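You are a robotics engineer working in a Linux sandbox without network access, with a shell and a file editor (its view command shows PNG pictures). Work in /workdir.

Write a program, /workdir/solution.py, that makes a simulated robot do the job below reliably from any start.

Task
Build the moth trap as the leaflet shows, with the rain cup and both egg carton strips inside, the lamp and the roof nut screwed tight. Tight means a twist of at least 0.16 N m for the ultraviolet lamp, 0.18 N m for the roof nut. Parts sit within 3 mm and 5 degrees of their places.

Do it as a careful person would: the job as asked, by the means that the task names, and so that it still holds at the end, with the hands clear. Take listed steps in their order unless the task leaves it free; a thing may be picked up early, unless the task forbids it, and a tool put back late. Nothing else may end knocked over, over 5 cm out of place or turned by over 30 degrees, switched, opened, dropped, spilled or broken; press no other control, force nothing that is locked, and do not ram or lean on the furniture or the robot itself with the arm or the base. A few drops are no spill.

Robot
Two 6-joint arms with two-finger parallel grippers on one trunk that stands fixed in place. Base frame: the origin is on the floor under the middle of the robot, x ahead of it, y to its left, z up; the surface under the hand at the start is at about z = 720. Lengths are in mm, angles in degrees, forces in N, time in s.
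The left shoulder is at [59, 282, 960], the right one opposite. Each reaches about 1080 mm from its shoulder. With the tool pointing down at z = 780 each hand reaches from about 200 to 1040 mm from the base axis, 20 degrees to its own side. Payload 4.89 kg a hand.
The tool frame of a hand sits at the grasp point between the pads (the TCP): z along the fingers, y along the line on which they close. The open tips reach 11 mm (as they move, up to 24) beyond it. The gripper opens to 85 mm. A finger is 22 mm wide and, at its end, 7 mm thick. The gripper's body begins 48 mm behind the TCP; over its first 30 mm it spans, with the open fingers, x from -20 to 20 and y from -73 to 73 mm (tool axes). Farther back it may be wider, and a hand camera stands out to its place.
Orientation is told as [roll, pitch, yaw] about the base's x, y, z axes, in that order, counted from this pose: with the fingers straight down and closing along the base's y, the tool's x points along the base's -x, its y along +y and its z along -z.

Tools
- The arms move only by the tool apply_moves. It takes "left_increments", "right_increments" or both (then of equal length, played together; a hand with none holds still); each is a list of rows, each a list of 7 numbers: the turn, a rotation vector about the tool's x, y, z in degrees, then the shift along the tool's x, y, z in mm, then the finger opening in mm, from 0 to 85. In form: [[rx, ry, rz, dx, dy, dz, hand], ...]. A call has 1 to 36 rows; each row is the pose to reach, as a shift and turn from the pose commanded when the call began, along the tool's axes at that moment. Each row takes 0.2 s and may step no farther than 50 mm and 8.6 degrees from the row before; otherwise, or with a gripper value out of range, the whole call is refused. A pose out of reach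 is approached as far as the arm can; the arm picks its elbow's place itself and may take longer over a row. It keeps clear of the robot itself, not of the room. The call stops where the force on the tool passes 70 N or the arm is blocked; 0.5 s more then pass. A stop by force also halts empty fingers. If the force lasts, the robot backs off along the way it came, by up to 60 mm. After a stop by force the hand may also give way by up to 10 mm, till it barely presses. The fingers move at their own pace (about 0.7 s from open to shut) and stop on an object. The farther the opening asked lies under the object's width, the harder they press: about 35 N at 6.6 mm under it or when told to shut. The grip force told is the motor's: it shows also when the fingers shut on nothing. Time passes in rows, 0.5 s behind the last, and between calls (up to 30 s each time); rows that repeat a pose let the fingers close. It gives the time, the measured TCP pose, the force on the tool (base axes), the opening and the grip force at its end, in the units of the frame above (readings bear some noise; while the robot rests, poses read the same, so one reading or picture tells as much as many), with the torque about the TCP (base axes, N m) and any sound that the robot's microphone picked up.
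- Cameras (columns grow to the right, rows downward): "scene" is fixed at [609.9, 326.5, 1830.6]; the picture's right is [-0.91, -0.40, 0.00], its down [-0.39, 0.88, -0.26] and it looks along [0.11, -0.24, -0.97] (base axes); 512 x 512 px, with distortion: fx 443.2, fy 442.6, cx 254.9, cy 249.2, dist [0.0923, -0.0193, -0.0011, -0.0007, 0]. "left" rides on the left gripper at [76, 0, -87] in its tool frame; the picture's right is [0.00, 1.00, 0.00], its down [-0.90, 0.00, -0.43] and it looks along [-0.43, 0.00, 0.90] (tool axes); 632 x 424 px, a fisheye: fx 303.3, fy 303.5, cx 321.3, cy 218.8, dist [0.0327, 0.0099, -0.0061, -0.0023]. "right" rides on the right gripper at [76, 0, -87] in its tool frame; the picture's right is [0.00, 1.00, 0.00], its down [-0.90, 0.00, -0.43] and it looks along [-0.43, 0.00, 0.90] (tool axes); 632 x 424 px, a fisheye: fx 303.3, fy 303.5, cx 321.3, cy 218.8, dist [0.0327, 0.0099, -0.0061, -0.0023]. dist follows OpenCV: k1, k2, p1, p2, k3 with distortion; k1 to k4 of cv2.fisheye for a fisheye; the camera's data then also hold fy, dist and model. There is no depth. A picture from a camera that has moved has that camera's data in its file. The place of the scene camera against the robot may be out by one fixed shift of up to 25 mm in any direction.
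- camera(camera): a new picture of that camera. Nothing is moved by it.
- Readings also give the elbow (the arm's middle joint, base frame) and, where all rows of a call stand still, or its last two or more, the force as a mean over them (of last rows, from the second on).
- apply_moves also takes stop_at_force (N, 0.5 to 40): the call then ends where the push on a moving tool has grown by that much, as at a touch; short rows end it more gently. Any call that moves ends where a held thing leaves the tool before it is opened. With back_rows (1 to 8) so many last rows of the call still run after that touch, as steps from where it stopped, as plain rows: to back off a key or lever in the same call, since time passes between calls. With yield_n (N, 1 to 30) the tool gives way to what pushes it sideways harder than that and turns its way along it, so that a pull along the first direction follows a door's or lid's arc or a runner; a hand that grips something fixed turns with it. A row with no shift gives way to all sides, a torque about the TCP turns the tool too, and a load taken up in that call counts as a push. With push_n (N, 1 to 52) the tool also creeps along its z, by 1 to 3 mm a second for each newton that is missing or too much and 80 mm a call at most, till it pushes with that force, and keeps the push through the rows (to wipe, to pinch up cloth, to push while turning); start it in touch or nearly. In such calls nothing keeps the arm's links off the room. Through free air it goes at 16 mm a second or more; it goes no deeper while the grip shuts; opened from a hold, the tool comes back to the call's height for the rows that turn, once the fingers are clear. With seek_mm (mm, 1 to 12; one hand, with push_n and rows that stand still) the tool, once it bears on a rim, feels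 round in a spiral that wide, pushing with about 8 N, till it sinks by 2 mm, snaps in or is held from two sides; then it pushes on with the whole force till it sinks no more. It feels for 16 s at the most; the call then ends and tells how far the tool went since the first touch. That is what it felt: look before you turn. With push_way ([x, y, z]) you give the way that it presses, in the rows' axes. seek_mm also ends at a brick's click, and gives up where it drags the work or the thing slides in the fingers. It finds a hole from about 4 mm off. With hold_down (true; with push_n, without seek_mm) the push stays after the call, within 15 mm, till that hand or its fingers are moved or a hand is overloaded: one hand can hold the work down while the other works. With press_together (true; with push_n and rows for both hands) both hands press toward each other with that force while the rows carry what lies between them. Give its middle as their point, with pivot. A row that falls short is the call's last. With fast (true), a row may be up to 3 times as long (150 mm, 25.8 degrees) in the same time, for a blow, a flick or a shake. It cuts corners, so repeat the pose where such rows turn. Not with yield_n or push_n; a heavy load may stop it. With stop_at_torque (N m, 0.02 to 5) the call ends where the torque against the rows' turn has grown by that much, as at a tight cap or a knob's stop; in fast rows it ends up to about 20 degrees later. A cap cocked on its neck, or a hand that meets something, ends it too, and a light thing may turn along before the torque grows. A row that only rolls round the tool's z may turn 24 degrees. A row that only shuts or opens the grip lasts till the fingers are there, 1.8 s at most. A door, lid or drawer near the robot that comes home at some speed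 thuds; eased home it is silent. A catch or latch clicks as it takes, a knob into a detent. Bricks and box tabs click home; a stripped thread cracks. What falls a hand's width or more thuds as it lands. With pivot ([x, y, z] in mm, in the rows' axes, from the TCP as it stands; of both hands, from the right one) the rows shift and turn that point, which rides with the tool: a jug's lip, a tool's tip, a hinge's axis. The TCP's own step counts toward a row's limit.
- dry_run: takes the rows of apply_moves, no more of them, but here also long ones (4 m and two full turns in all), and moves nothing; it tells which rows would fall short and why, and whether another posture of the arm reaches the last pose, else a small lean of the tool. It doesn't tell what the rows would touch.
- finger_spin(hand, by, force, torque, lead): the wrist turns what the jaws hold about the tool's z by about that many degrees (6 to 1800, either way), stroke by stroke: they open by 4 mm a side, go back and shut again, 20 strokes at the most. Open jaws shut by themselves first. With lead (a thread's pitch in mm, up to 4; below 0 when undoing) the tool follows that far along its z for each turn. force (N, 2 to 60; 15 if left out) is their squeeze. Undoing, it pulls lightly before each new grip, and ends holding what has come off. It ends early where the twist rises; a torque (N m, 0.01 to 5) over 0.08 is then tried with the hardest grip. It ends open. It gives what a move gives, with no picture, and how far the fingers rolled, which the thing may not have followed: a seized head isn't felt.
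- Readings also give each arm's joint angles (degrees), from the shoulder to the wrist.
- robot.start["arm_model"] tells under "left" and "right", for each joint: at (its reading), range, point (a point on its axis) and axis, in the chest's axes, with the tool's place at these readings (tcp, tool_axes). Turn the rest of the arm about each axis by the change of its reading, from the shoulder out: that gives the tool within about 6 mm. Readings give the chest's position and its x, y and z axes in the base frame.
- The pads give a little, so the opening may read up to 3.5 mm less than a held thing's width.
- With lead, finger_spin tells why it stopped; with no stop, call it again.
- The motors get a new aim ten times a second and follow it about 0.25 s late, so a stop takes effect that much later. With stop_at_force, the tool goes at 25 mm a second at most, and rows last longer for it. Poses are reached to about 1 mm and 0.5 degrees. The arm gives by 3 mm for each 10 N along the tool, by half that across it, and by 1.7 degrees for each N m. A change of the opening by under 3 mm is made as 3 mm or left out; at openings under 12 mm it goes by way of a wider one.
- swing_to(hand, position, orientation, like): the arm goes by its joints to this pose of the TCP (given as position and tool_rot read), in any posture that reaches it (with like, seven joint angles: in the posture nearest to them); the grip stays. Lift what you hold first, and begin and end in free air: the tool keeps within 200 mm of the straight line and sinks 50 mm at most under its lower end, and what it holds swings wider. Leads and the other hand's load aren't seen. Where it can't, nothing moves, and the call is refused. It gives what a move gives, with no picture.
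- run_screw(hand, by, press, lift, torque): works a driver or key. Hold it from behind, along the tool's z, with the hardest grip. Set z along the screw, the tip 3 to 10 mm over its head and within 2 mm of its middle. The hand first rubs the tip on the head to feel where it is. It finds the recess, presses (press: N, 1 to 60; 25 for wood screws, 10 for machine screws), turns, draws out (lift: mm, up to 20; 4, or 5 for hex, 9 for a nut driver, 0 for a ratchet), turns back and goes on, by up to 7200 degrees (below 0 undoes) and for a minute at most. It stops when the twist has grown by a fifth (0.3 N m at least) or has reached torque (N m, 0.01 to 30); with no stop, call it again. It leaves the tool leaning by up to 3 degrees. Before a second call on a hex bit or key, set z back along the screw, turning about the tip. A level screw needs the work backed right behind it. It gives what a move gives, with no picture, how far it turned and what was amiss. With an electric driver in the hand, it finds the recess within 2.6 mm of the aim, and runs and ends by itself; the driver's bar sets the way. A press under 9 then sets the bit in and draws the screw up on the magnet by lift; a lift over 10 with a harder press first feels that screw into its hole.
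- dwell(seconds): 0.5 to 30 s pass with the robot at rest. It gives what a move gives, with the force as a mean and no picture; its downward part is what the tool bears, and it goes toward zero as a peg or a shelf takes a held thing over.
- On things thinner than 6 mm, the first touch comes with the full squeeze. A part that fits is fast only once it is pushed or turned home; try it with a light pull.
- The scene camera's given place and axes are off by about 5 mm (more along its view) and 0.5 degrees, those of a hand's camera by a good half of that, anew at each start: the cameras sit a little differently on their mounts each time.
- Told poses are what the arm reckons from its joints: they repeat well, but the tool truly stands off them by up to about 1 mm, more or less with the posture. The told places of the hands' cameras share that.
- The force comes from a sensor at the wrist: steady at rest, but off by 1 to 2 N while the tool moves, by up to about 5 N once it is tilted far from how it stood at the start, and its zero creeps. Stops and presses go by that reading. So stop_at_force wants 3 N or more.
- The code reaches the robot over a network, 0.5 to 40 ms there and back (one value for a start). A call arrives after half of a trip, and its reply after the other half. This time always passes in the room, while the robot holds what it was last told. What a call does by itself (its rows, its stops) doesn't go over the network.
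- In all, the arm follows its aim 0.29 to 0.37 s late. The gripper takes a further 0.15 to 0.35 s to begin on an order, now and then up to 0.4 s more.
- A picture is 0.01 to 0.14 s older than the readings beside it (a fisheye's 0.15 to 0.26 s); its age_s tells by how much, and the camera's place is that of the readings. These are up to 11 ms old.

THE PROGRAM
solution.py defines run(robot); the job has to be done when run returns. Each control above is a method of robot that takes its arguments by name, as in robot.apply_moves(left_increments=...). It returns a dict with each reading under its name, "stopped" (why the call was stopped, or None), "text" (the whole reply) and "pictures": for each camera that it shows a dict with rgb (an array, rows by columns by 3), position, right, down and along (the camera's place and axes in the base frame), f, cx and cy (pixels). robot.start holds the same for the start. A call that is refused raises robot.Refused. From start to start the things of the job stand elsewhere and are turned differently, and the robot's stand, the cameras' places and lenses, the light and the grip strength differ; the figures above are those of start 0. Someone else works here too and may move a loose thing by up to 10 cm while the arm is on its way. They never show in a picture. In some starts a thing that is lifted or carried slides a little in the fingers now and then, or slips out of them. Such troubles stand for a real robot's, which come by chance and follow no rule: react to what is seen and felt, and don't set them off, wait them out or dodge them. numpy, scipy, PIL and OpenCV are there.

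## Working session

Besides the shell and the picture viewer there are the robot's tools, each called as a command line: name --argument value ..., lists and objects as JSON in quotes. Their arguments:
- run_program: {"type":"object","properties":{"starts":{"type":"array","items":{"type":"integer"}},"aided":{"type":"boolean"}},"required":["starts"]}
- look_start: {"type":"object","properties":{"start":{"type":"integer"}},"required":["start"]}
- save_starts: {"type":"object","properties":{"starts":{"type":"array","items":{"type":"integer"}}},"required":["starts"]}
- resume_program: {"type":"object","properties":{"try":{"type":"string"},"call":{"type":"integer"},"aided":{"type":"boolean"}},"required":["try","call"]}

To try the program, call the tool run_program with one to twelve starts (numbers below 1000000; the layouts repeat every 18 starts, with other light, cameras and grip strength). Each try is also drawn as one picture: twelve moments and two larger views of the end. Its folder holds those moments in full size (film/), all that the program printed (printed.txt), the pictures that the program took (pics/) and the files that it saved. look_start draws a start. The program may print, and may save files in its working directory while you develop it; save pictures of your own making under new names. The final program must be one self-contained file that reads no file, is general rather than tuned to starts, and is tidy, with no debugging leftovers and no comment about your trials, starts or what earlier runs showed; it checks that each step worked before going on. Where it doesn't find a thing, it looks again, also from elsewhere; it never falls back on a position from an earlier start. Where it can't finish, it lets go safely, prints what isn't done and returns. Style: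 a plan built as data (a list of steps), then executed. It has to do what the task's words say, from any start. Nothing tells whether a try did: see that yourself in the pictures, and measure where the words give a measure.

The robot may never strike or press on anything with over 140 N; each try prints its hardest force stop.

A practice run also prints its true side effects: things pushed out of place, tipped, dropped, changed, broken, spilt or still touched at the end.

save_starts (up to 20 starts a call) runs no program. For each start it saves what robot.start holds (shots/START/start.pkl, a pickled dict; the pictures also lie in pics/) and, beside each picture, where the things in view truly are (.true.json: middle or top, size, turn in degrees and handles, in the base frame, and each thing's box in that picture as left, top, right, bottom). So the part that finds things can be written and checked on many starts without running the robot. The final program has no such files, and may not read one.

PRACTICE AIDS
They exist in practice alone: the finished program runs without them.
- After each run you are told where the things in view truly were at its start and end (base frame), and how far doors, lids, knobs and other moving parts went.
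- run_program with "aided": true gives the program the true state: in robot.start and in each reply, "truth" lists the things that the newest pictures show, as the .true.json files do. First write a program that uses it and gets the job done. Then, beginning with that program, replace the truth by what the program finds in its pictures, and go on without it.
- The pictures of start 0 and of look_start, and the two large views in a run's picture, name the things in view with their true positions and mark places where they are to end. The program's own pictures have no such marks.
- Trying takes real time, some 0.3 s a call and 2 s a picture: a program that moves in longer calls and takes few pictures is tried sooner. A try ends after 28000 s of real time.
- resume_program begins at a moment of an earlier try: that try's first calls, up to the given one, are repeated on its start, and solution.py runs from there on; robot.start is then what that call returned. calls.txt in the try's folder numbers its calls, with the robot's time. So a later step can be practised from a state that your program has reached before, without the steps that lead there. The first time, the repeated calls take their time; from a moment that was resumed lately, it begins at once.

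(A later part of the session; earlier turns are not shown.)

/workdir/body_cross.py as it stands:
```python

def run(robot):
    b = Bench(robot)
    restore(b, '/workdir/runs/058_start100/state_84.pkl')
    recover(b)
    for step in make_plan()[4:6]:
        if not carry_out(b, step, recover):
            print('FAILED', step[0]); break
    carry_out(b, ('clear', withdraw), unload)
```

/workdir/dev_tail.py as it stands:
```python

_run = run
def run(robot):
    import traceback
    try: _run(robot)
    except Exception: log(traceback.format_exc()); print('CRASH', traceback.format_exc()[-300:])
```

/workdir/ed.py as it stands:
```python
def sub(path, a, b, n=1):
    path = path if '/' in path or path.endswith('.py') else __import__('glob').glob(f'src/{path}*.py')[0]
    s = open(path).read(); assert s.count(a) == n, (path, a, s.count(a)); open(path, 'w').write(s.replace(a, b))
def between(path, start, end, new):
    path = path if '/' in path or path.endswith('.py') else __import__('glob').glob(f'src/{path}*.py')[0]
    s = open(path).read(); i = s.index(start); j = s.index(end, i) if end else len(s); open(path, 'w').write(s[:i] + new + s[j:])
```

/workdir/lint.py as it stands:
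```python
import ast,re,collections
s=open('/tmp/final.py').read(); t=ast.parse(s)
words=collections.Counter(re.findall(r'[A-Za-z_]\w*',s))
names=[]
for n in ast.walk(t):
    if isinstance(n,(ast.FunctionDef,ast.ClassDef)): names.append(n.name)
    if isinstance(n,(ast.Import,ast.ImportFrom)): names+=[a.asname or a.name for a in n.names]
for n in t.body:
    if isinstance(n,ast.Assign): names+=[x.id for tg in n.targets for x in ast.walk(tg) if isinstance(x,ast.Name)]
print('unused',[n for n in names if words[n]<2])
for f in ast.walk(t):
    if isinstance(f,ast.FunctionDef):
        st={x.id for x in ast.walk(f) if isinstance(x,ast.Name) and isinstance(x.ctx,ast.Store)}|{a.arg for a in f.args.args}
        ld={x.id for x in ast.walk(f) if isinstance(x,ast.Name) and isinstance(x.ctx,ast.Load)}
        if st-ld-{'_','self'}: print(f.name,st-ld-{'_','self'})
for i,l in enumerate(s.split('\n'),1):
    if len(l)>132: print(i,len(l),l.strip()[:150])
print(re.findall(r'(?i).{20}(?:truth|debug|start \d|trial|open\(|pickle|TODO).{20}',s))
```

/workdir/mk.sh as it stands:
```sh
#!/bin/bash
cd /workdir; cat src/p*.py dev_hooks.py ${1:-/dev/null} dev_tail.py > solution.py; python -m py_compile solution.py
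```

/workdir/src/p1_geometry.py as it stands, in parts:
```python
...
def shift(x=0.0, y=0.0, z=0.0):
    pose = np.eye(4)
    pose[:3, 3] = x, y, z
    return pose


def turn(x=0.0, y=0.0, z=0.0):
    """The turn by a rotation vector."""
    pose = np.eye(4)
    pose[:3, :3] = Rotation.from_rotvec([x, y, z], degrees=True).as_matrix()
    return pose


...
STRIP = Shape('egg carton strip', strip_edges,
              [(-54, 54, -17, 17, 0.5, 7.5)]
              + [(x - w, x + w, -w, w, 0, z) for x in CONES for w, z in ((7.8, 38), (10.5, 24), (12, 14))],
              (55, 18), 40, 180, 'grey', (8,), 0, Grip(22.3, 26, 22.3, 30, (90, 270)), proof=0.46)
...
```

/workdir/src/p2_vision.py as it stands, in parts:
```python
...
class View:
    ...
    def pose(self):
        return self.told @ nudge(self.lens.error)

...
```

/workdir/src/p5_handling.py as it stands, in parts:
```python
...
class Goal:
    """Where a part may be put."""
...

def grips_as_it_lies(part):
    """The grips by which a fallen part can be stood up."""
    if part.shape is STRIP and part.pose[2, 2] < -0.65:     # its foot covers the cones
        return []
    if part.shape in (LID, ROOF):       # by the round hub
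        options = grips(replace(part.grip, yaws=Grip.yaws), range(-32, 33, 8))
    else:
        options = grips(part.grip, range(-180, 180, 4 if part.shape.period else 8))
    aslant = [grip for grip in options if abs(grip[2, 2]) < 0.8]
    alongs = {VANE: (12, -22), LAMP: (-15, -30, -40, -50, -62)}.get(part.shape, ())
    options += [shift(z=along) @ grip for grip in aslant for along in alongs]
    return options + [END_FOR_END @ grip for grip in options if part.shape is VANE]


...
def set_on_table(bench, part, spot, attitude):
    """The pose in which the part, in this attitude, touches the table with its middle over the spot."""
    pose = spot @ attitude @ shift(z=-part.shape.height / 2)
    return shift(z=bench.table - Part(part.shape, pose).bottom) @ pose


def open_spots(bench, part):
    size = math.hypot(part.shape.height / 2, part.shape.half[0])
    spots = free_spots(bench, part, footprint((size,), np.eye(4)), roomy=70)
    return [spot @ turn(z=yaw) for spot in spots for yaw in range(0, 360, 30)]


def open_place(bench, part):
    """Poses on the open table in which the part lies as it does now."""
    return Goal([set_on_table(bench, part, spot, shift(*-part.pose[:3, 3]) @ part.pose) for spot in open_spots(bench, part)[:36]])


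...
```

```bash
cd /workdir; grep -n "^!\|fit find_s" runs/067_start81/log.txt | cut -c1-170 | head -90
```

```text
100:! DROP egg carton strip [855.  46. 814.]
102:! lay egg carton strip 1 in its fence: the egg carton strip slipped out of the fingers
112:     fit find_s3 strip s0.02/4 at [ 638.6 -136.7  721. ] yaw 26.9 d[-0.3  0.   0.  -0.  -0.  -0. ]
113:! locate egg carton strip True fallen [841.4  31.8 741.8] tilt 118 17s
114:! truth [('strip', [842.0, 32.0, 741.0], -58.0, 121), ('strip', [656.0, -331.0, 740.0], 99.0, 0)]
116:     fit find_s3 tub s0.87/449 at [791.5   6.7 719.6] yaw 121.4 d[ 0.7 -0.8 -0.1 -0.  -0.  -0.1]
117:! locate tub True  [791.5   6.7 756.6] tilt 0 2s
118:! truth [('tub', [791.0, 6.0, 757.0], 121.0, 0)]
119:! choose 28 18 40 1s ('right', 'lean', 2, 26, 'to', array([ 672., -147.,  737.]), 90)
148:     fit find_s3 strip s0.09/47 at [ 638.8 -135.8  721. ] yaw 26.7 d[ 0.3  0.7  0.   0.  -0.  -0.2]
149:! locate egg carton strip True fallen [ 652.2 -158.1  732.7] tilt 100 18s
150:! truth [('strip', [654.0, -157.0, 734.0], -61.0, 107), ('strip', [656.0, -331.0, 740.0], 99.0, 0)]
151:! choose 26 165 120 3s ('right', 'lean', 44, 56, 'to', array([ 685., -500.,  719.]), 0)
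178:     fit find_s3 strip s0.76/367 at [ 685.4 -501.5  719.5] yaw -119.1 d[ 0.9  1.   0.1 -0.   0.   0.9]
179:! locate egg carton strip True  [ 685.4 -501.5  739.5] tilt 0 9s
180:! truth [('strip', [686.0, -501.0, 740.0], -119.0, 0), ('strip', [656.0, -331.0, 740.0], 99.0, 0)]
205:! DROP egg carton strip [838.  37. 814.]
207:! lay egg carton strip 1 in its fence: the egg carton strip slipped out of the fingers
219:     fit find_s3 strip s0.06/5 at [ 738.4 -538.   720.9] yaw -121.3 d[ 0.6 -0.5  0.   0.   0.  -0.1]
220:! locate egg carton strip True fallen [837.4  32.7 750.4] tilt 16 17s
221:! truth [('strip', [838.0, 33.0, 748.0], -57.0, 16), ('strip', [656.0, -331.0, 740.0], 99.0, 0)]
223:     fit find_s3 tub s0.89/495 at [791.9   6.8 719.5] yaw 121.5 d[-0.  -0.4 -0.1 -0.  -0.   0.1]
224:! locate tub True  [791.9   6.8 756.5] tilt 0 3s
225:! truth [('tub', [792.0, 6.0, 757.0], 121.0, 0)]
226:! choose 26 106 120 5s ('right', 'lean', 8, 8, 'to', array([655., 157., 719.]), 0)
257:     fit find_s3 strip s0.78/412 at [656.  156.2 719.5] yaw 119.5 d[-1.2 -0.5  0.1  0.   0.  -0.5]
258:! locate egg carton strip True  [656.  156.2 739.5] tilt 0 9s
259:! truth [('strip', [656.0, 157.0, 740.0], -60.0, 0), ('strip', [656.0, -331.0, 740.0], 99.0, 0)]
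277:! DROP egg carton strip [796.  62. 813.]
279:! lay egg carton strip 1 in its fence: the egg carton strip slipped out of the fingers
291:     fit find_s3 strip s0.11/34 at [656.  156.4 720.6] yaw 122.0 d[ 0.7 -0.3  0.   0.   0.   2. ]
292:! locate egg carton strip True fallen [689.4 189.1 739. ] tilt 175 15s
293:! truth []
301:     fit find_s3 strip s0.04/21 at [656.1 155.5 720.6] yaw 118.9 d[-0.1  0.1 -0.  -0.  -0.  -1. ]
302:! locate egg carton strip True fallen [691.1 189.3 737.6] tilt 170 15s
303:! truth []
304:! choose 56 87 36 1s ('left', 'lean', 5, 5, 'to', array([747., 617., 759.]), 10)
335:     fit find_s3 strip s0.00/0 at [656.1 155.6 720.6] yaw 119.9 d[0. 0. 0. 0. 0. 0.]
336:! locate egg carton strip True fallen [741.4 620.3 737.7] tilt 171 17s
337:! truth [('strip', [743.0, 619.0, 740.0], -149.0, 180), ('strip', [656.0, -331.0, 740.0], 99.0, 0)]
338:! choose 56 167 36 1s ('left', 'lean', 7, 7, 'to', array([747., 618., 760.]), 9)
352:! lay egg carton strip 1 in its fence: the egg carton strip slipped out of the fingers
363:     fit find_s3 strip s0.00/0 at [656.1 155.6 720.6] yaw 119.9 d[0. 0. 0. 0. 0. 0.]
364:! locate egg carton strip True fallen [743.9 624.8 737.2] tilt 170 17s
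365:! truth [('strip', [745.0, 623.0, 740.0], -150.0, 180), ('strip', [656.0, -331.0, 740.0], 99.0, 0)]
366:! choose 56 166 36 0s ('left', 'lean', 6, 6, 'to', array([747., 618., 760.]), 10)
396:     fit find_s3 strip s0.00/0 at [656.1 155.6 720.6] yaw 119.9 d[0. 0. 0. 0. 0. 0.]
397:! locate egg carton strip True fallen [744.6 620.3 737.6] tilt 171 17s
398:! truth [('strip', [746.0, 619.0, 740.0], -150.0, 180), ('strip', [656.0, -331.0, 740.0], 99.0, 0)]
399:! choose 56 164 36 1s ('left', 'lean', 6, 6, 'to', array([747., 618., 759.]), 9)
429:     fit find_s3 strip s0.00/0 at [656.1 155.6 720.6] yaw 119.9 d[0. 0. 0. 0. 0. 0.]
430:! locate egg carton strip True fallen [743.9 620.4 737.1] tilt 172 16s
431:! truth [('strip', [745.0, 619.0, 740.0], -150.0, 180), ('strip', [656.0, -331.0, 740.0], 99.0, 0)]
432:! choose 56 166 36 0s ('left', 'lean', 7, 7, 'to', array([747., 618., 759.]), 8)
462:     fit find_s3 strip s0.00/0 at [656.1 155.6 720.6] yaw 119.9 d[0. 0. 0. 0. 0. 0.]
463:! locate egg carton strip True fallen [744.6 620.5 737. ] tilt 172 15s
464:! truth [('strip', [746.0, 619.0, 740.0], -150.0, 180), ('strip', [656.0, -331.0, 740.0], 99.0, 0)]
465:! choose 56 166 36 0s ('left', 'lean', 7, 7, 'to', array([746., 618., 759.]), 8)
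495:     fit find_s3 strip s0.00/0 at [656.1 155.6 720.6] yaw 119.9 d[0. 0. 0. 0. 0. 0.]
496:! locate egg carton strip True fallen [742.8 621.1 737.8] tilt 169 17s
497:! truth [('strip', [745.0, 619.0, 740.0], -150.0, 180), ('strip', [656.0, -331.0, 740.0], 99.0, 0)]
498:! choose 56 162 36 0s ('left', 'lean', 4, 4, 'to', array([747., 617., 760.]), 11)
520:! lay egg carton strip 1 in its fence: the egg carton strip does not stay upright
530:     fit find_s3 strip s0.00/0 at [656.1 155.6 720.6] yaw 119.9 d[0. 0. 0. 0. 0. 0.]
531:! locate egg carton strip True fallen [744.2 619.9 737.5] tilt 170 16s
532:! truth [('strip', [746.0, 618.0, 740.0], -150.0, 180), ('strip', [656.0, -331.0, 740.0], 99.0, 0)]
533:! choose 56 162 36 0s ('left', 'lean', 5, 5, 'to', array([747., 617., 759.]), 10)
563:     fit find_s3 strip s0.00/0 at [656.1 155.6 720.6] yaw 119.9 d[0. 0. 0. 0. 0. 0.]
564:! locate egg carton strip True fallen [743.6 621.3 737.9] tilt 168 17s
565:! truth [('strip', [746.0, 619.0, 740.0], -150.0, 180), ('strip', [656.0, -331.0, 740.0], 99.0, 0)]
566:! choose 56 162 36 0s ('left', 'lean', 3, 3, 'to', array([747., 617., 759.]), 12)
596:     fit find_s3 strip s0.00/0 at [656.1 155.6 720.6] yaw 119.9 d[0. 0. 0. 0. 0. 0.]
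597:! locate egg carton strip True fallen [744.4 620.1 737.6] tilt 169 14s
598:! truth [('strip', [746.0, 618.0, 740.0], -150.0, 180), ('strip', [656.0, -331.0, 740.0], 99.0, 0)]
599:! choose 56 162 36 0s ('left', 'lean', 4, 4, 'to', array([747., 617., 759.]), 11)
629:     fit find_s3 strip s0.00/0 at [656.1 155.6 720.6] yaw 119.9 d[0. 0. 0. 0. 0. 0.]
630:! locate egg carton strip True fallen [744.2 621.2 737.5] tilt 170 16s
631:! truth [('strip', [746.0, 619.0, 740.0], -149.0, 180), ('strip', [656.0, -331.0, 740.0], 99.0, 0)]
632:! choose 56 162 36 1s ('left', 'lean', 5, 5, 'to', array([747., 617., 759.]), 10)
662:     fit find_s3 strip s0.00/0 at [656.1 155.6 720.6] yaw 119.9 d[0. 0. 0. 0. 0. 0.]
663:! locate egg carton strip True fallen [744.4 619.6 737.1] tilt 173 15s
664:! truth [('strip', [745.0, 618.0, 740.0], -149.0, 180), ('strip', [656.0, -331.0, 740.0], 99.0, 0)]
665:! choose 56 165 36 0s ('left', 'lean', 7, 7, 'to', array([747., 618., 759.]), 7)
688:! lay egg carton strip 1 in its fence: the egg carton strip does not stay upright
698:     fit find_s3 strip s0.00/0 at [656.1 155.6 720.6] yaw 119.9 d[0. 0. 0. 0. 0. 0.]
699:! locate egg carton strip True fallen [744.7 620.9 737.6] tilt 170 17s
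700:! truth [('strip', [746.0, 619.0, 740.0], -149.0, 180), ('strip', [656.0, -331.0, 740.0], 99.0, 0)]
701:! choose 56 162 36 0s ('left', 'lean', 5, 5, 'to', array([747., 617., 759.]), 10)
731:     fit find_s3 strip s0.00/0 at [656.1 155.6 720.6] yaw 119.9 d[0. 0. 0. 0. 0. 0.]
732:! locate egg carton strip True fallen [744.3 619.3 737.7] tilt 172 14s
```

```bash
cd /workdir; sed -n 339,353p runs/067_start81/log.txt | sed -E 's/ +/ /g' | cut -c1-200; sed -n 278,281p runs/067_start81/log.txt | cut -c1-120; python - <<'E'
from ed import sub
sub('p5', '''    """Poses on the open table in which the part lies as it does now."""
    return Goal([set_on_table(bench, part, spot, shift(*-part.pose[:3, 3]) @ part.pose) for spot in open_spots(bench, part)[:36]])
''', '''    """Poses on the open table in which the part lies as it does now; a strip on its head is tipped to settle on its side."""
    attitude = turn(x=142) if on_its_head(part) else shift(*-part.pose[:3, 3]) @ part.pose
    return Goal([set_on_table(bench, part, spot, attitude) for spot in open_spots(bench, part)[:36]])
''')
sub('p5', '''def grips_as_it_lies(part):
    """The grips by which a fallen part can be stood up."""
    if part.shape is STRIP and part.pose[2, 2] < -0.65:     # its foot covers the cones
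        return []
''', '''def on_its_head(part):
    """Whether the part is a strip whose foot covers its cones."""
    return part.shape is STRIP and part.pose[2, 2] < -0.65


def grips_as_it_lies(part):
    """The grips by which a fallen part can be stood up."""
    if on_its_head(part):
        return []
''')
E
```

```text
#259 t678 apply_ {'left_increments': '13r [6.7, -3.9, -86.5, 9.6, 34.4, 0.1, 85.0]'} -> p[767.3 647.6 959.2] rot[-6.5 1.7 31.6] F[-1. -1.2 0.2] T[ 0.17 -0.14 0. ] gap85.1 gf0.1 
#260 t679 apply_ {'left_increments': '4r [0.1, -0.2, 0.2, -4.1, 15.1, 132.7, 85.0]'} -> p[767.6 647.6 825.6] rot[-6.8 1.5 31.5] F[-1.5 -1.1 0.3] T[ 0.14 -0.18 0.07] gap85.1 gf0.0 
#261 look 261l
 fit pick_u4 strip s0.75/326 at [743.6 618.2 757.2] yaw 31.1 d[-0.3 -0.4 2.4 -0.8 -0.2 0.1]
#262 t681 apply_ {'left_increments': '2r [0.0, 0.0, 0.0, 0.0, 0.0, 0.0, 56.0]'} -> p[767.7 647.6 825.6] rot[-6.8 1.5 31.5] F[-1.2 -1.3 -0.1] T[ 0.17 -0.14 0.08] gap55.9 gf0.0 
#263 t684 apply_ {'left_increments': '9r [-1.0, -0.1, 0.2, -1.1, -0.2, 39.7, 56.0]', 'stop_at_force': 6} -> p[770.2 643.9 786.3] rot[-5.8 1.1 31.2] F[-1. -1.4 0.2] T[ 0.21 -0.12 0.05] gap55.9 gf0.1 
#264 t686 apply_ {'left_increments': '8r [0.1, 0.2, -0.1, -0.2, -0.4, 20.0, 56.0]', 'stop_at_force': 5} -> p[771.7 641.6 766.3] rot[-5.8 1.1 31.2] F[-1.1 -1.7 -0.2] T[ 0.23 -0.15 0.05] gap55.9 gf0.0 
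#265 t690 apply_ {'left_increments': '15r [0.1, 0.2, -0.1, 0.0, 0.3, 9.8, 56.0]', 'stop_at_force': 4} -> p[771.9 641.2 756.3] rot[-5.9 1.8 31.2] F[-1.3 -1.6 0.3] T[ 0.24 -0.16 0.04] gap55.9 gf0.0 
#266 t691 apply_ {'left_increments': '2r [0.0, 0.0, 0.0, 0.0, 0.0, 0.0, 45.0]'} -> p[771.9 641.2 756.3] rot[-5.9 1.8 31.2] F[-1.2 -1.6 0.3] T[ 0.25 -0.14 0.03] gap45.3 gf0.0 
#267 t692 apply_ {'left_increments': '2r [0.0, 0.0, 0.0, 0.0, 0.0, 0.0, 41.5]'} -> p[771.9 641.2 756.3] rot[-5.9 1.8 31.2] F[-1.1 -1.5 0. ] T[ 0.21 -0.13 0.03] gap42.1 gf0.1 
#268 t693 apply_ {'left_increments': '2r [0.0, 0.0, 0.0, 0.0, 0.0, 0.0, 38.0]'} -> p[771.9 641.2 756.3] rot[-5.9 1.8 31.2] F[-1.4 -1.6 0. ] T[ 0.24 -0.17 0.04] gap38.0 gf0.1 
#269 t694 apply_ {'left_increments': '2r [0.0, 0.0, 0.0, 0.0, 0.0, 0.0, 34.5]'} -> p[772. 641.2 756.6] rot[-5.9 1.8 31.2] F[-1.3 -1.7 0.6] T[ 0.23 -0.14 0.04] gap34.7 gf36.7 
#270 t695 apply_ {'left_increments': '3r [0.0, 0.0, 0.0, 0.3, -0.9, -8.9, 34.5]', 'stop_at_force': 40} -> p[771.7 641. 765.6] rot[-5.9 1.7 31.2] F[-0.9 -1.6 -0.3] T[ 0.22 -0.11 0.02] gap35.6 gf3.0 sto
! lay egg carton strip 1 in its fence: the egg carton strip slipped out of the fingers
===== trouble state 270
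#215 t531 apply_ {'right_increments': '8r [0.0, -0.0, -1.4, -85.4, -172.2, -0.2, 30.6]'} -> p[815.6  48.9 868.2] rot[-0.
! lay egg carton strip 1 in its fence: the egg carton strip slipped out of the fingers
===== trouble state 215
#216 t533 apply_ {'right_increments': '5r [0.0, 0.0, 0.0, 32.5, -1.5, -151.7, 0.0]'} -> p[ 788.2   32.  1019.6] rot[-0.4
```

```bash
cd /workdir; python - <<'E'
from ed import sub
sub('p5', "        if hand.grip_force >= 8:\n", "        if hand.grip_force >= 8 and hand.gap > opening + 0.8:\n")
E
sed -i 's#058_start100/state_84#067_start81/state_215#' body_cross.py; sed -n 215p runs/067_start81/calls.txt; ./mk.sh body_cross.py
```

```text
215 531.1 s apply_moves
```

resume_program --try "067_start81" --call 215 --aided true

```text
start 81: the program ran to its end; ended at 925 s after 150 calls; force stops 0; side effects: none; picture: runs/068_start81/film.png
truly, at the start (base frame, mm): moth trap tub middle [831.0, 65.0, 757.0], turned 136.0 degrees; egg carton strip middle [639.0, -136.0, 740.0], turned -153.0 degrees; egg carton strip middle [656.0, -331.0, 740.0], turned 99.0 degrees; rain cup middle [803.0, -356.0, 737.0], turned 40.0 degrees; funnel lid middle [887.0, 375.0, 748.0], turned 158.0 degrees; vane middle [675.0, 467.0, 774.0], turned -82.0 degrees; vane middle [681.0, 426.0, 774.0], turned -82.0 degrees; vane middle [686.0, 384.0, 774.0], turned -82.0 degrees; vane middle [692.0, 343.0, 774.0], turned -82.0 degrees; rain roof middle [851.0, -210.0, 730.0], turned -158.0 degrees; ultraviolet lamp middle [699.0, 291.0, 793.0], turned -82.0 degrees; roof nut middle [613.0, 40.0, 728.0], turned -71.0 degrees; vane rack middle [687.0, 378.0, 732.0], turned -82.0 degrees
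truly, at the end (base frame, mm): moth trap tub middle [792.0, 6.0, 757.0], turned 121.0 degrees; egg carton strip middle [750.0, -19.0, 744.0], turned 122.0 degrees; egg carton strip middle [834.0, 33.0, 744.0], turned 121.0 degrees; rain cup middle [791.0, 6.0, 741.0], turned 72.0 degrees; funnel lid middle [887.0, 375.0, 748.0], turned 158.0 degrees; vane middle [675.0, 467.0, 774.0], turned -82.0 degrees; vane middle [681.0, 426.0, 774.0], turned -82.0 degrees; vane middle [686.0, 384.0, 774.0], turned -82.0 degrees; vane middle [692.0, 343.0, 774.0], turned -82.0 degrees; rain roof middle [851.0, -210.0, 730.0], turned -158.0 degrees; ultraviolet lamp middle [699.0, 291.0, 793.0], turned -82.0 degrees; roof nut middle [613.0, 40.0, 728.0], turned -71.0 degrees; vane rack middle [687.0, 378.0, 732.0], turned -82.0 degrees
```

```bash
cd /workdir; grep "^!" runs/068_start81/log.txt | cut -c1-170 | head -30; cat src/p*.py > /tmp/final.py; python lint.py; wc -l /tmp/final.py
```

```text
! locate egg carton strip True fallen [689.6 188.6 740. ] tilt 175 14s
! truth []
! locate egg carton strip True fallen [691.5 188.7 738.5] tilt 170 15s
! truth []
! choose 56 87 36 2s ('left', 'lean', 5, 23, 'to', array([649., 146., 755.]), 38)
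! locate egg carton strip True fallen [646.9 146.1 734.9] tilt 106 16s
! truth [('strip', [647.0, 146.0, 734.0], 155.0, 107), ('strip', [656.0, -331.0, 740.0], 99.0, 0)]
! choose 26 92 120 0s None
! choose 26 92 40 2s ('left', 'lean', 10, 6, 'to', array([ 645., -139.,  737.]), 90)
! locate egg carton strip True fallen [ 655.6 -157.2  732.6] tilt 103 14s
! truth [('strip', [655.0, -156.0, 734.0], 31.0, 107), ('strip', [656.0, -331.0, 740.0], 99.0, 0)]
! choose 26 153 120 2s ('right', 'lean', 51, 52, 'to', array([655., 157., 719.]), 0)
! locate egg carton strip True  [654.5 155.3 739.5] tilt 0 9s
! truth [('strip', [654.0, 156.0, 740.0], 120.0, 0), ('strip', [656.0, -331.0, 740.0], 99.0, 0)]
unused []
[]
2222 /tmp/final.py
```

```bash
cd /workdir; rm -rf src_v11; cp -r src src_v11; cp /tmp/final.py solution.py; python -m py_compile solution.py; md5sum solution.py; grep -n "open(\|pickle\|truth" solution.py
```

```text
5911a9d6b732bada01059bc7adeff3ff  solution.py
```

run_program --starts '[104,105,106,107,108,109,110,111,112,113,114,115]'

```text
start 104: the program ran to its end; ended at 906 s after 372 calls; force stops 0; side effects: none; picture: runs/069_start104/film.png
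truly, at the start (base frame, mm): moth trap tub middle [841.0, 78.0, 757.0], turned 154.0 degrees; egg carton strip middle [663.0, 123.0, 740.0], turned -99.0 degrees; egg carton strip middle [764.0, -351.0, 740.0], turned 145.0 degrees; rain cup middle [681.0, -121.0, 737.0], turned 144.0 degrees; funnel lid middle [995.0, 425.0, 748.0], turned -113.0 degrees; vane middle [768.0, 516.0, 774.0], turned -107.0 degrees; vane middle [756.0, 476.0, 774.0], turned -107.0 degrees; vane middle [743.0, 436.0, 774.0], turned -107.0 degrees; vane middle [730.0, 396.0, 774.0], turned -107.0 degrees; rain roof middle [876.0, -156.0, 730.0], turned -104.0 degrees; ultraviolet lamp middle [715.0, 346.0, 793.0], turned -107.0 degrees; roof nut middle [899.0, -292.0, 728.0], turned 163.0 degrees; vane rack middle [741.0, 430.0, 732.0], turned -107.0 degrees
truly, at the end (base frame, mm): moth trap tub middle [762.0, 66.0, 757.0], turned 134.0 degrees; egg carton strip middle [799.0, 100.0, 744.0], turned -46.0 degrees; rain cup middle [762.0, 66.0, 741.0], turned 157.0 degrees; funnel lid middle [763.0, 66.0, 796.0], turned -136.0 degrees; vane middle [799.0, 29.0, 846.0], turned -136.0 degrees; vane middle [726.0, 30.0, 846.0], turned -46.0 degrees; vane middle [727.0, 103.0, 846.0], turned -136.0 degrees; vane middle [801.0, 101.0, 846.0], turned -46.0 degrees; rain roof middle [763.0, 67.0, 914.0], turned -92.0 degrees; ultraviolet lamp middle [763.0, 66.0, 873.0], turned -119.0 degrees; roof nut middle [763.0, 66.0, 932.0], turned 166.0 degrees; vane rack middle [740.0, 430.0, 732.0], turned -108.0 degrees
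The moth trap is built.

start 105: the program ran to its end; ended at 947 s after 403 calls; force stops 0; side effects: none; picture: runs/069_start105/film.png
truly, at the start (base frame, mm): moth trap tub middle [835.0, 176.0, 757.0], turned 96.0 degrees; egg carton strip middle [782.0, -79.0, 740.0], turned 62.0 degrees; egg carton strip middle [790.0, -253.0, 740.0], turned 93.0 degrees; rain cup middle [697.0, -140.0, 737.0], turned 91.0 degrees; funnel lid middle [838.0, 399.0, 748.0], turned -178.0 degrees; vane middle [674.0, 553.0, 774.0], turned -87.0 degrees; vane middle [676.0, 511.0, 774.0], turned -87.0 degrees; vane middle [679.0, 469.0, 774.0], turned -87.0 degrees; vane middle [681.0, 427.0, 774.0], turned -87.0 degrees; rain roof middle [932.0, -83.0, 730.0], turned 174.0 degrees; ultraviolet lamp middle [684.0, 375.0, 793.0], turned -87.0 degrees; roof nut middle [983.0, -296.0, 728.0], turned 13.0 degrees; vane rack middle [679.0, 463.0, 732.0], turned -87.0 degrees
truly, at the end (base frame, mm): moth trap tub middle [747.0, 65.0, 757.0], turned 73.0 degrees; egg carton strip middle [796.0, 51.0, 744.0], turned 72.0 degrees; rain cup middle [747.0, 65.0, 741.0], turned 105.0 degrees; funnel lid middle [748.0, 65.0, 796.0], turned 163.0 degrees; vane middle [732.0, 16.0, 846.0], turned 163.0 degrees; vane middle [699.0, 81.0, 846.0], turned -107.0 degrees; vane middle [763.0, 114.0, 846.0], turned 163.0 degrees; vane middle [797.0, 50.0, 846.0], turned -107.0 degrees; rain roof middle [748.0, 65.0, 914.0], turned -179.0 degrees; ultraviolet lamp middle [748.0, 65.0, 873.0], turned -131.0 degrees; roof nut middle [748.0, 65.0, 932.0], turned -2.0 degrees; vane rack middle [679.0, 463.0, 732.0], turned -87.0 degrees
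The moth trap is built.

start 106: the program ran to its end; ended at 1070 s after 448 calls; force stops 0; side effects: none; picture: runs/069_start106/film.png
truly, at the start (base frame, mm): moth trap tub middle [909.0, 115.0, 757.0], turned -31.0 degrees; egg carton strip middle [655.0, 46.0, 740.0], turned -161.0 degrees; egg carton strip middle [686.0, -259.0, 740.0], turned 88.0 degrees; rain cup middle [706.0, -360.0, 737.0], turned -4.0 degrees; funnel lid middle [899.0, 423.0, 748.0], turned -14.0 degrees; vane middle [663.0, 356.0, 774.0], turned -89.0 degrees; vane middle [664.0, 314.0, 774.0], turned -89.0 degrees; vane middle [665.0, 272.0, 774.0], turned -89.0 degrees; vane middle [666.0, 230.0, 774.0], turned -89.0 degrees; rain roof middle [862.0, -125.0, 730.0], turned -87.0 degrees; ultraviolet lamp middle [667.0, 178.0, 793.0], turned -89.0 degrees; roof nut middle [868.0, -283.0, 728.0], turned -158.0 degrees; vane rack middle [665.0, 266.0, 732.0], turned -89.0 degrees
truly, at the end (base frame, mm): moth trap tub middle [730.0, 37.0, 757.0], turned -69.0 degrees; egg carton strip middle [776.0, 54.0, 744.0], turned -69.0 degrees; rain cup middle [730.0, 37.0, 741.0], turned 17.0 degrees; funnel lid middle [730.0, 37.0, 796.0], turned -69.0 degrees; vane middle [747.0, -12.0, 846.0], turned -159.0 degrees; vane middle [681.0, 21.0, 846.0], turned -69.0 degrees; vane middle [714.0, 86.0, 846.0], turned -159.0 degrees; vane middle [780.0, 54.0, 846.0], turned -69.0 degrees; rain roof middle [730.0, 37.0, 914.0], turned -60.0 degrees; ultraviolet lamp middle [730.0, 37.0, 873.0], turned -93.0 degrees; roof nut middle [730.0, 37.0, 932.0], turned -143.0 degrees; vane rack middle [665.0, 267.0, 732.0], turned -89.0 degrees
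lay egg carton strip 1 in its fence: the egg carton strip slipped out of the fingers
The moth trap is built.

start 107: the program ran to its end; ended at 932 s after 377 calls; force stops 0; side effects: none; picture: runs/069_start107/film.png
truly, at the start (base frame, mm): moth trap tub middle [829.0, 29.0, 757.0], turned -167.0 degrees; egg carton strip middle [665.0, -143.0, 740.0], turned 96.0 degrees; egg carton strip middle [727.0, -425.0, 740.0], turned 66.0 degrees; rain cup middle [636.0, -318.0, 737.0], turned -24.0 degrees; funnel lid middle [945.0, 256.0, 748.0], turned -1.0 degrees; vane middle [689.0, 435.0, 774.0], turned -64.0 degrees; vane middle [708.0, 397.0, 774.0], turned -64.0 degrees; vane middle [726.0, 360.0, 774.0], turned -64.0 degrees; vane middle [745.0, 322.0, 774.0], turned -64.0 degrees; rain roof middle [832.0, -194.0, 730.0], turned -13.0 degrees; ultraviolet lamp middle [768.0, 276.0, 793.0], turned -64.0 degrees; roof nut middle [894.0, -432.0, 728.0], turned -6.0 degrees; vane rack middle [729.0, 354.0, 732.0], turned -64.0 degrees
truly, at the end (base frame, mm): moth trap tub middle [744.0, 51.0, 757.0], turned -155.0 degrees; egg carton strip middle [723.0, 95.0, 744.0], turned 25.0 degrees; egg carton strip middle [767.0, 5.0, 744.0], turned 25.0 degrees; rain cup middle [745.0, 51.0, 741.0], turned 1.0 degrees; funnel lid middle [745.0, 51.0, 796.0], turned -65.0 degrees; vane middle [698.0, 29.0, 846.0], turned -65.0 degrees; vane middle [723.0, 97.0, 846.0], turned -155.0 degrees; vane middle [792.0, 73.0, 846.0], turned -65.0 degrees; vane middle [765.0, 3.0, 846.0], turned -155.0 degrees; rain roof middle [745.0, 50.0, 914.0], turned 11.0 degrees; ultraviolet lamp middle [745.0, 51.0, 873.0], turned -92.0 degrees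; roof nut middle [745.0, 51.0, 932.0], turned -2.0 degrees; vane rack middle [729.0, 355.0, 732.0], turned -64.0 degrees
The moth trap is built.

start 108: the program ran to its end; ended at 958 s after 412 calls; force stops 0; side effects: none; picture: runs/069_start108/film.png
truly, at the start (base frame, mm): moth trap tub middle [901.0, 143.0, 757.0], turned 57.0 degrees; egg carton strip middle [726.0, 158.0, 740.0], turned -110.0 degrees; egg carton strip middle [986.0, -271.0, 740.0], turned 92.0 degrees; rain cup middle [678.0, -334.0, 737.0], turned -7.0 degrees; funnel lid middle [906.0, 423.0, 748.0], turned -10.0 degrees; vane middle [722.0, 514.0, 774.0], turned -97.0 degrees; vane middle [718.0, 472.0, 774.0], turned -97.0 degrees; vane middle [713.0, 430.0, 774.0], turned -97.0 degrees; vane middle [708.0, 389.0, 774.0], turned -97.0 degrees; rain roof middle [780.0, -104.0, 730.0], turned -88.0 degrees; ultraviolet lamp middle [702.0, 337.0, 793.0], turned -97.0 degrees; roof nut middle [855.0, -316.0, 728.0], turned 81.0 degrees; vane rack middle [712.0, 424.0, 732.0], turned -97.0 degrees
truly, at the end (base frame, mm): moth trap tub middle [760.0, 64.0, 757.0], turned 37.0 degrees; egg carton strip middle [730.0, 105.0, 744.0], turned -143.0 degrees; rain cup middle [760.0, 64.0, 741.0], turned 0.0 degrees; funnel lid middle [761.0, 64.0, 796.0], turned -53.0 degrees; vane middle [793.0, 24.0, 846.0], turned -143.0 degrees; vane middle [718.0, 35.0, 846.0], turned -53.0 degrees; vane middle [731.0, 107.0, 846.0], turned -143.0 degrees; vane middle [803.0, 94.0, 846.0], turned -53.0 degrees; rain roof middle [761.0, 64.0, 914.0], turned -87.0 degrees; ultraviolet lamp middle [761.0, 64.0, 873.0], turned -119.0 degrees; roof nut middle [761.0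, 64.0, 932.0], turned 101.0 degrees; vane rack middle [712.0, 425.0, 732.0], turned -97.0 degrees
The moth trap is built.

start 109: the program ran to its end; ended at 948 s after 393 calls; force stops 0; side effects: none; picture: runs/069_start109/film.png
truly, at the start (base frame, mm): moth trap tub middle [921.0, -117.0, 757.0], turned 92.0 degrees; egg carton strip middle [882.0, -370.0, 740.0], turned -74.0 degrees; egg carton strip middle [736.0, -341.0, 740.0], turned 117.0 degrees; rain cup middle [627.0, -355.0, 737.0], turned -87.0 degrees; funnel lid middle [836.0, 225.0, 748.0], turned 94.0 degrees; vane middle [677.0, 291.0, 774.0], turned -94.0 degrees; vane middle [674.0, 249.0, 774.0], turned -94.0 degrees; vane middle [672.0, 208.0, 774.0], turned -94.0 degrees; vane middle [669.0, 166.0, 774.0], turned -94.0 degrees; rain roof middle [686.0, -113.0, 730.0], turned 120.0 degrees; ultraviolet lamp middle [665.0, 114.0, 793.0], turned -94.0 degrees; roof nut middle [752.0, -448.0, 728.0], turned 49.0 degrees; vane rack middle [671.0, 202.0, 732.0], turned -94.0 degrees
truly, at the end (base frame, mm): moth trap tub middle [685.0, -41.0, 757.0], turned 86.0 degrees; egg carton strip middle [737.0, -43.0, 744.0], turned 86.0 degrees; rain cup middle [685.0, -40.0, 741.0], turned -64.0 degrees; funnel lid middle [686.0, -40.0, 796.0], turned 86.0 degrees; vane middle [681.0, -92.0, 846.0], turned 176.0 degrees; vane middle [634.0, -35.0, 846.0], turned -94.0 degrees; vane middle [689.0, 12.0, 846.0], turned 176.0 degrees; vane middle [737.0, -45.0, 846.0], turned -94.0 degrees; rain roof middle [685.0, -40.0, 914.0], turned 117.0 degrees; ultraviolet lamp middle [686.0, -40.0, 873.0], turned -90.0 degrees; roof nut middle [686.0, -40.0, 932.0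], turned 68.0 degrees
The moth trap is built.

start 110: the program ran to its end; ended at 903 s after 365 calls; force stops 0; side effects: none; picture: runs/069_start110/film.png
truly, at the start (base frame, mm): moth trap tub middle [838.0, 19.0, 757.0], turned 126.0 degrees; egg carton strip middle [639.0, -27.0, 740.0], turned 11.0 degrees; egg carton strip middle [643.0, -173.0, 740.0], turned 168.0 degrees; rain cup middle [631.0, -355.0, 737.0], turned -146.0 degrees; funnel lid middle [864.0, 323.0, 748.0], turned 31.0 degrees; vane middle [654.0, 368.0, 774.0], turned -80.0 degrees; vane middle [661.0, 327.0, 774.0], turned -80.0 degrees; vane middle [668.0, 285.0, 774.0], turned -80.0 degrees; vane middle [676.0, 244.0, 774.0], turned -80.0 degrees; rain roof middle [816.0, -221.0, 730.0], turned 179.0 degrees; ultraviolet lamp middle [684.0, 193.0, 793.0], turned -80.0 degrees; roof nut middle [929.0, -291.0, 728.0], turned 171.0 degrees; vane rack middle [669.0, 279.0, 732.0], turned -80.0 degrees
truly, at the end (base frame, mm): moth trap tub middle [731.0, 20.0, 757.0], turned 93.0 degrees; egg carton strip middle [782.0, 23.0, 744.0], turned -88.0 degrees; rain cup middle [732.0, 21.0, 741.0], turned -115.0 degrees; funnel lid middle [732.0, 20.0, 796.0], turned 3.0 degrees; vane middle [733.0, -31.0, 846.0], turned -177.0 degrees; vane middle [680.0, 19.0, 846.0], turned -87.0 degrees; vane middle [730.0, 72.0, 846.0], turned -177.0 degrees; vane middle [784.0, 23.0, 846.0], turned -87.0 degrees; rain roof middle [732.0, 20.0, 914.0], turned 178.0 degrees; ultraviolet lamp middle [732.0, 20.0, 873.0], turned -105.0 degrees; roof nut middle [732.0, 20.0, 932.0], turned 178.0 degrees; vane rack middle [670.0, 279.0, 732.0], turned -80.0 degrees
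The moth trap is built.

start 111: the program ran to its end; ended at 1046 s after 434 calls; force stops 0; side effects: none; picture: runs/069_start111/film.png
truly, at the start (base frame, mm): moth trap tub middle [893.0, -29.0, 757.0], turned 21.0 degrees; egg carton strip middle [738.0, -120.0, 740.0], turned -85.0 degrees; egg carton strip middle [744.0, -420.0, 740.0], turned 132.0 degrees; rain cup middle [880.0, -449.0, 737.0], turned 152.0 degrees; funnel lid middle [896.0, 374.0, 748.0], turned -67.0 degrees; vane middle [694.0, 369.0, 774.0], turned -87.0 degrees; vane middle [696.0, 327.0, 774.0], turned -87.0 degrees; vane middle [698.0, 285.0, 774.0], turned -87.0 degrees; vane middle [701.0, 243.0, 774.0], turned -87.0 degrees; rain roof middle [925.0, -283.0, 730.0], turned -179.0 degrees; ultraviolet lamp middle [704.0, 191.0, 793.0], turned -87.0 degrees; roof nut middle [804.0, -219.0, 728.0], turned -125.0 degrees; vane rack middle [699.0, 279.0, 732.0], turned -87.0 degrees
truly, at the end (base frame, mm): moth trap tub middle [747.0, 49.0, 757.0], turned 3.0 degrees; egg carton strip middle [743.0, 100.0, 744.0], turned -177.0 degrees; rain cup middle [747.0, 49.0, 741.0], turned 156.0 degrees; funnel lid middle [748.0, 49.0, 796.0], turned -88.0 degrees; vane middle [748.0, -3.0, 846.0], turned -178.0 degrees; vane middle [696.0, 49.0, 846.0], turned -88.0 degrees; vane middle [746.0, 101.0, 846.0], turned -178.0 degrees; vane middle [800.0, 51.0, 846.0], turned -88.0 degrees; rain roof middle [748.0, 48.0, 914.0], turned -148.0 degrees; ultraviolet lamp middle [748.0, 49.0, 873.0], turned -108.0 degrees; roof nut middle [748.0, 49.0, 932.0], turned -149.0 degrees; vane rack middle [699.0, 279.0, 732.0], turned -87.0 degrees
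lay egg carton strip 1 in its fence: the egg carton strip slipped out of the fingers
The moth trap is built.

start 112: the program ran to its end; ended at 899 s after 379 calls; force stops 0; side effects: none; picture: runs/069_start112/film.png
truly, at the start (base frame, mm): moth trap tub middle [858.0, 44.0, 757.0], turned -76.0 degrees; egg carton strip middle [638.0, 21.0, 740.0], turned 120.0 degrees; egg carton strip middle [655.0, -315.0, 740.0], turned -177.0 degrees; rain cup middle [571.0, -429.0, 737.0], turned 153.0 degrees; funnel lid middle [888.0, 371.0, 748.0], turned 85.0 degrees; vane middle [669.0, 321.0, 774.0], turned -111.0 degrees; vane middle [654.0, 281.0, 774.0], turned -111.0 degrees; vane middle [639.0, 242.0, 774.0], turned -111.0 degrees; vane middle [624.0, 203.0, 774.0], turned -111.0 degrees; rain roof middle [832.0, -194.0, 730.0], turned 160.0 degrees; ultraviolet lamp middle [606.0, 154.0, 793.0], turned -111.0 degrees; roof nut middle [651.0, -250.0, 728.0], turned 139.0 degrees; vane rack middle [637.0, 236.0, 732.0], turned -111.0 degrees
truly, at the end (base frame, mm): moth trap tub middle [716.0, 7.0, 757.0], turned -78.0 degrees; egg carton strip middle [766.0, 18.0, 744.0], turned 101.0 degrees; rain cup middle [716.0, 7.0, 741.0], turned -167.0 degrees; funnel lid middle [716.0, 7.0, 796.0], turned 102.0 degrees; vane middle [767.0, 18.0, 846.0], turned -78.0 degrees; vane middle [727.0, -44.0, 846.0], turned -168.0 degrees; vane middle [666.0, -4.0, 846.0], turned -78.0 degrees; vane middle [706.0, 58.0, 846.0], turned -168.0 degrees; rain roof middle [716.0, 7.0, 914.0], turned 170.0 degrees; ultraviolet lamp middle [716.0, 7.0, 873.0], turned -128.0 degrees; roof nut middle [716.0, 7.0, 932.0], turned 132.0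 degrees; vane rack middle [637.0, 236.0, 732.0], turned -111.0 degrees
The moth trap is built.

start 113: the program ran to its end; ended at 957 s after 398 calls; force stops 0; side effects: none; picture: runs/069_start113/film.png
truly, at the start (base frame, mm): moth trap tub middle [876.0, 148.0, 757.0], turned -127.0 degrees; egg carton strip middle [972.0, -155.0, 740.0], turned 49.0 degrees; egg carton strip middle [711.0, -335.0, 740.0], turned 51.0 degrees; rain cup middle [614.0, -25.0, 737.0], turned 68.0 degrees; funnel lid middle [851.0, 514.0, 748.0], turned -56.0 degrees; vane middle [650.0, 558.0, 774.0], turned -94.0 degrees; vane middle [647.0, 516.0, 774.0], turned -94.0 degrees; vane middle [643.0, 475.0, 774.0], turned -94.0 degrees; vane middle [640.0, 433.0, 774.0], turned -94.0 degrees; rain roof middle [810.0, -80.0, 730.0], turned -90.0 degrees; ultraviolet lamp middle [636.0, 381.0, 793.0], turned -94.0 degrees; roof nut middle [946.0, -58.0, 728.0], turned 112.0 degrees; vane rack middle [643.0, 469.0, 732.0], turned -94.0 degrees
truly, at the end (base frame, mm): moth trap tub middle [714.0, 108.0, 757.0], turned -163.0 degrees; egg carton strip middle [699.0, 154.0, 744.0], turned -163.0 degrees; rain cup middle [714.0, 108.0, 741.0], turned 53.0 degrees; funnel lid middle [714.0, 107.0, 796.0], turned -73.0 degrees; vane middle [729.0, 58.0, 846.0], turned -163.0 degrees; vane middle [664.0, 94.0, 846.0], turned -73.0 degrees; vane middle [699.0, 157.0, 846.0], turned -163.0 degrees; vane middle [764.0, 122.0, 846.0], turned -73.0 degrees; rain roof middle [714.0, 107.0, 914.0], turned -75.0 degrees; ultraviolet lamp middle [714.0, 107.0, 873.0], turned -130.0 degrees; roof nut middle [714.0, 107.0, 932.0], turned 122.0 degrees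; vane rack middle [643.0, 467.0, 732.0], turned -94.0 degrees
The moth trap is built.

start 114: the program ran to its end; ended at 955 s after 392 calls; force stops 0; side effects: none; picture: runs/069_start114/film.png
truly, at the start (base frame, mm): moth trap tub middle [941.0, 82.0, 757.0], turned 169.0 degrees; egg carton strip middle [659.0, 3.0, 740.0], turned 142.0 degrees; egg carton strip middle [838.0, -313.0, 740.0], turned -154.0 degrees; rain cup middle [632.0, -314.0, 737.0], turned -72.0 degrees; funnel lid middle [904.0, 361.0, 748.0], turned -76.0 degrees; vane middle [681.0, 355.0, 774.0], turned -104.0 degrees; vane middle [671.0, 314.0, 774.0], turned -104.0 degrees; vane middle [660.0, 273.0, 774.0], turned -104.0 degrees; vane middle [650.0, 233.0, 774.0], turned -104.0 degrees; rain roof middle [916.0, -163.0, 730.0], turned -11.0 degrees; ultraviolet lamp middle [637.0, 182.0, 793.0], turned -104.0 degrees; roof nut middle [697.0, -433.0, 728.0], turned 18.0 degrees; vane rack middle [659.0, 268.0, 732.0], turned -104.0 degrees
truly, at the end (base frame, mm): moth trap tub middle [759.0, 67.0, 757.0], turned 90.0 degrees; egg carton strip middle [808.0, 68.0, 744.0], turned -90.0 degrees; rain cup middle [759.0, 68.0, 741.0], turned -102.0 degrees; funnel lid middle [760.0, 67.0, 796.0], turned 180.0 degrees; vane middle [760.0, 15.0, 846.0], turned 180.0 degrees; vane middle [708.0, 67.0, 846.0], turned -90.0 degrees; vane middle [760.0, 118.0, 846.0], turned 180.0 degrees; vane middle [811.0, 66.0, 846.0], turned -90.0 degrees; rain roof middle [760.0, 67.0, 914.0], turned 20.0 degrees; ultraviolet lamp middle [760.0, 67.0, 873.0], turned -153.0 degrees; roof nut middle [760.0, 67.0, 932.0], turned 29.0 degrees; vane rack middle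 [659.0, 270.0, 732.0], turned -104.0 degrees
The moth trap is built.

start 115: the program ran to its end; ended at 879 s after 359 calls; force stops 0; side effects: none; picture: runs/069_start115/film.png
truly, at the start (base frame, mm): moth trap tub middle [901.0, 98.0, 757.0], turned -151.0 degrees; egg carton strip middle [935.0, -345.0, 740.0], turned -88.0 degrees; egg carton strip middle [696.0, -82.0, 740.0], turned 109.0 degrees; rain cup middle [732.0, -357.0, 737.0], turned 0.0 degrees; funnel lid middle [944.0, 412.0, 748.0], turned 73.0 degrees; vane middle [726.0, 455.0, 774.0], turned -84.0 degrees; vane middle [730.0, 413.0, 774.0], turned -84.0 degrees; vane middle [735.0, 371.0, 774.0], turned -84.0 degrees; vane middle [740.0, 330.0, 774.0], turned -84.0 degrees; rain roof middle [845.0, -129.0, 730.0], turned -89.0 degrees; ultraviolet lamp middle [746.0, 278.0, 793.0], turned -84.0 degrees; roof nut middle [837.0, -263.0, 728.0], turned 13.0 degrees; vane rack middle [736.0, 365.0, 732.0], turned -84.0 degrees
truly, at the end (base frame, mm): moth trap tub middle [732.0, 79.0, 757.0], turned 175.0 degrees; egg carton strip middle [728.0, 29.0, 744.0], turned -5.0 degrees; egg carton strip middle [737.0, 129.0, 744.0], turned 175.0 degrees; rain cup middle [732.0, 79.0, 741.0], turned 25.0 degrees; funnel lid middle [733.0, 79.0, 796.0], turned 85.0 degrees; vane middle [784.0, 72.0, 846.0], turned -95.0 degrees; vane middle [729.0, 27.0, 846.0], turned 175.0 degrees; vane middle [682.0, 83.0, 846.0], turned -95.0 degrees; vane middle [737.0, 131.0, 846.0], turned 175.0 degrees; rain roof middle [732.0, 79.0, 914.0], turned -94.0 degrees; ultraviolet lamp middle [733.0, 79.0, 873.0], turned -115.0 degrees; roof nut middle [733.0, 79.0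, 932.0], turned 17.0 degrees; vane rack middle [736.0, 365.0, 732.0], turned -84.0 degrees
The moth trap is built.
```

```bash
cd /workdir; ls runs/069_start104 runs/069_start104/film | head -40 | tr '\n' ' '; cat > tubs.py <<'E'
import glob,sys,cv2,numpy as np
tiles=[]
for d in sorted(glob.glob(f'runs/{sys.argv[1]}_start*')):
    best=None
    for f in sorted(glob.glob(d+'/pics/*.png')):
        if 'scene' in f: continue
        im=cv2.imread(f).astype(int); b,g,r=im[...,0],im[...,1],im[...,2]
        m=((g>r*1.25+4)&(g>b*1.1))
        if m.mean()>0.13 and m[150:300,220:420].mean()>0.3: best=f
    im=cv2.imread(best)[20:424,100:540]
    cv2.putText(im,d.split('_')[-1]+' '+best.split('/')[-1][:-4],(5,22),0,0.7,(255,255,255),2); tiles.append(im)
while len(tiles)%4: tiles.append(tiles[0]*0)
cv2.imwrite('v/m.png',np.vstack([np.hstack(tiles[i:i+4]) for i in range(0,len(tiles),4)]))
E
python tubs.py 069
```

```text
runs/069_start104: calls.txt film film.png pics printed.txt solution.py  runs/069_start104/film: 00_0s.png 01_25s.png 02_81s.png 03_117s.png 04_152s.png 05_191s.png 06_238s.png 07_297s.png 08_431s.png 09_562s.png 10_698s.png 11_906s.png 
```

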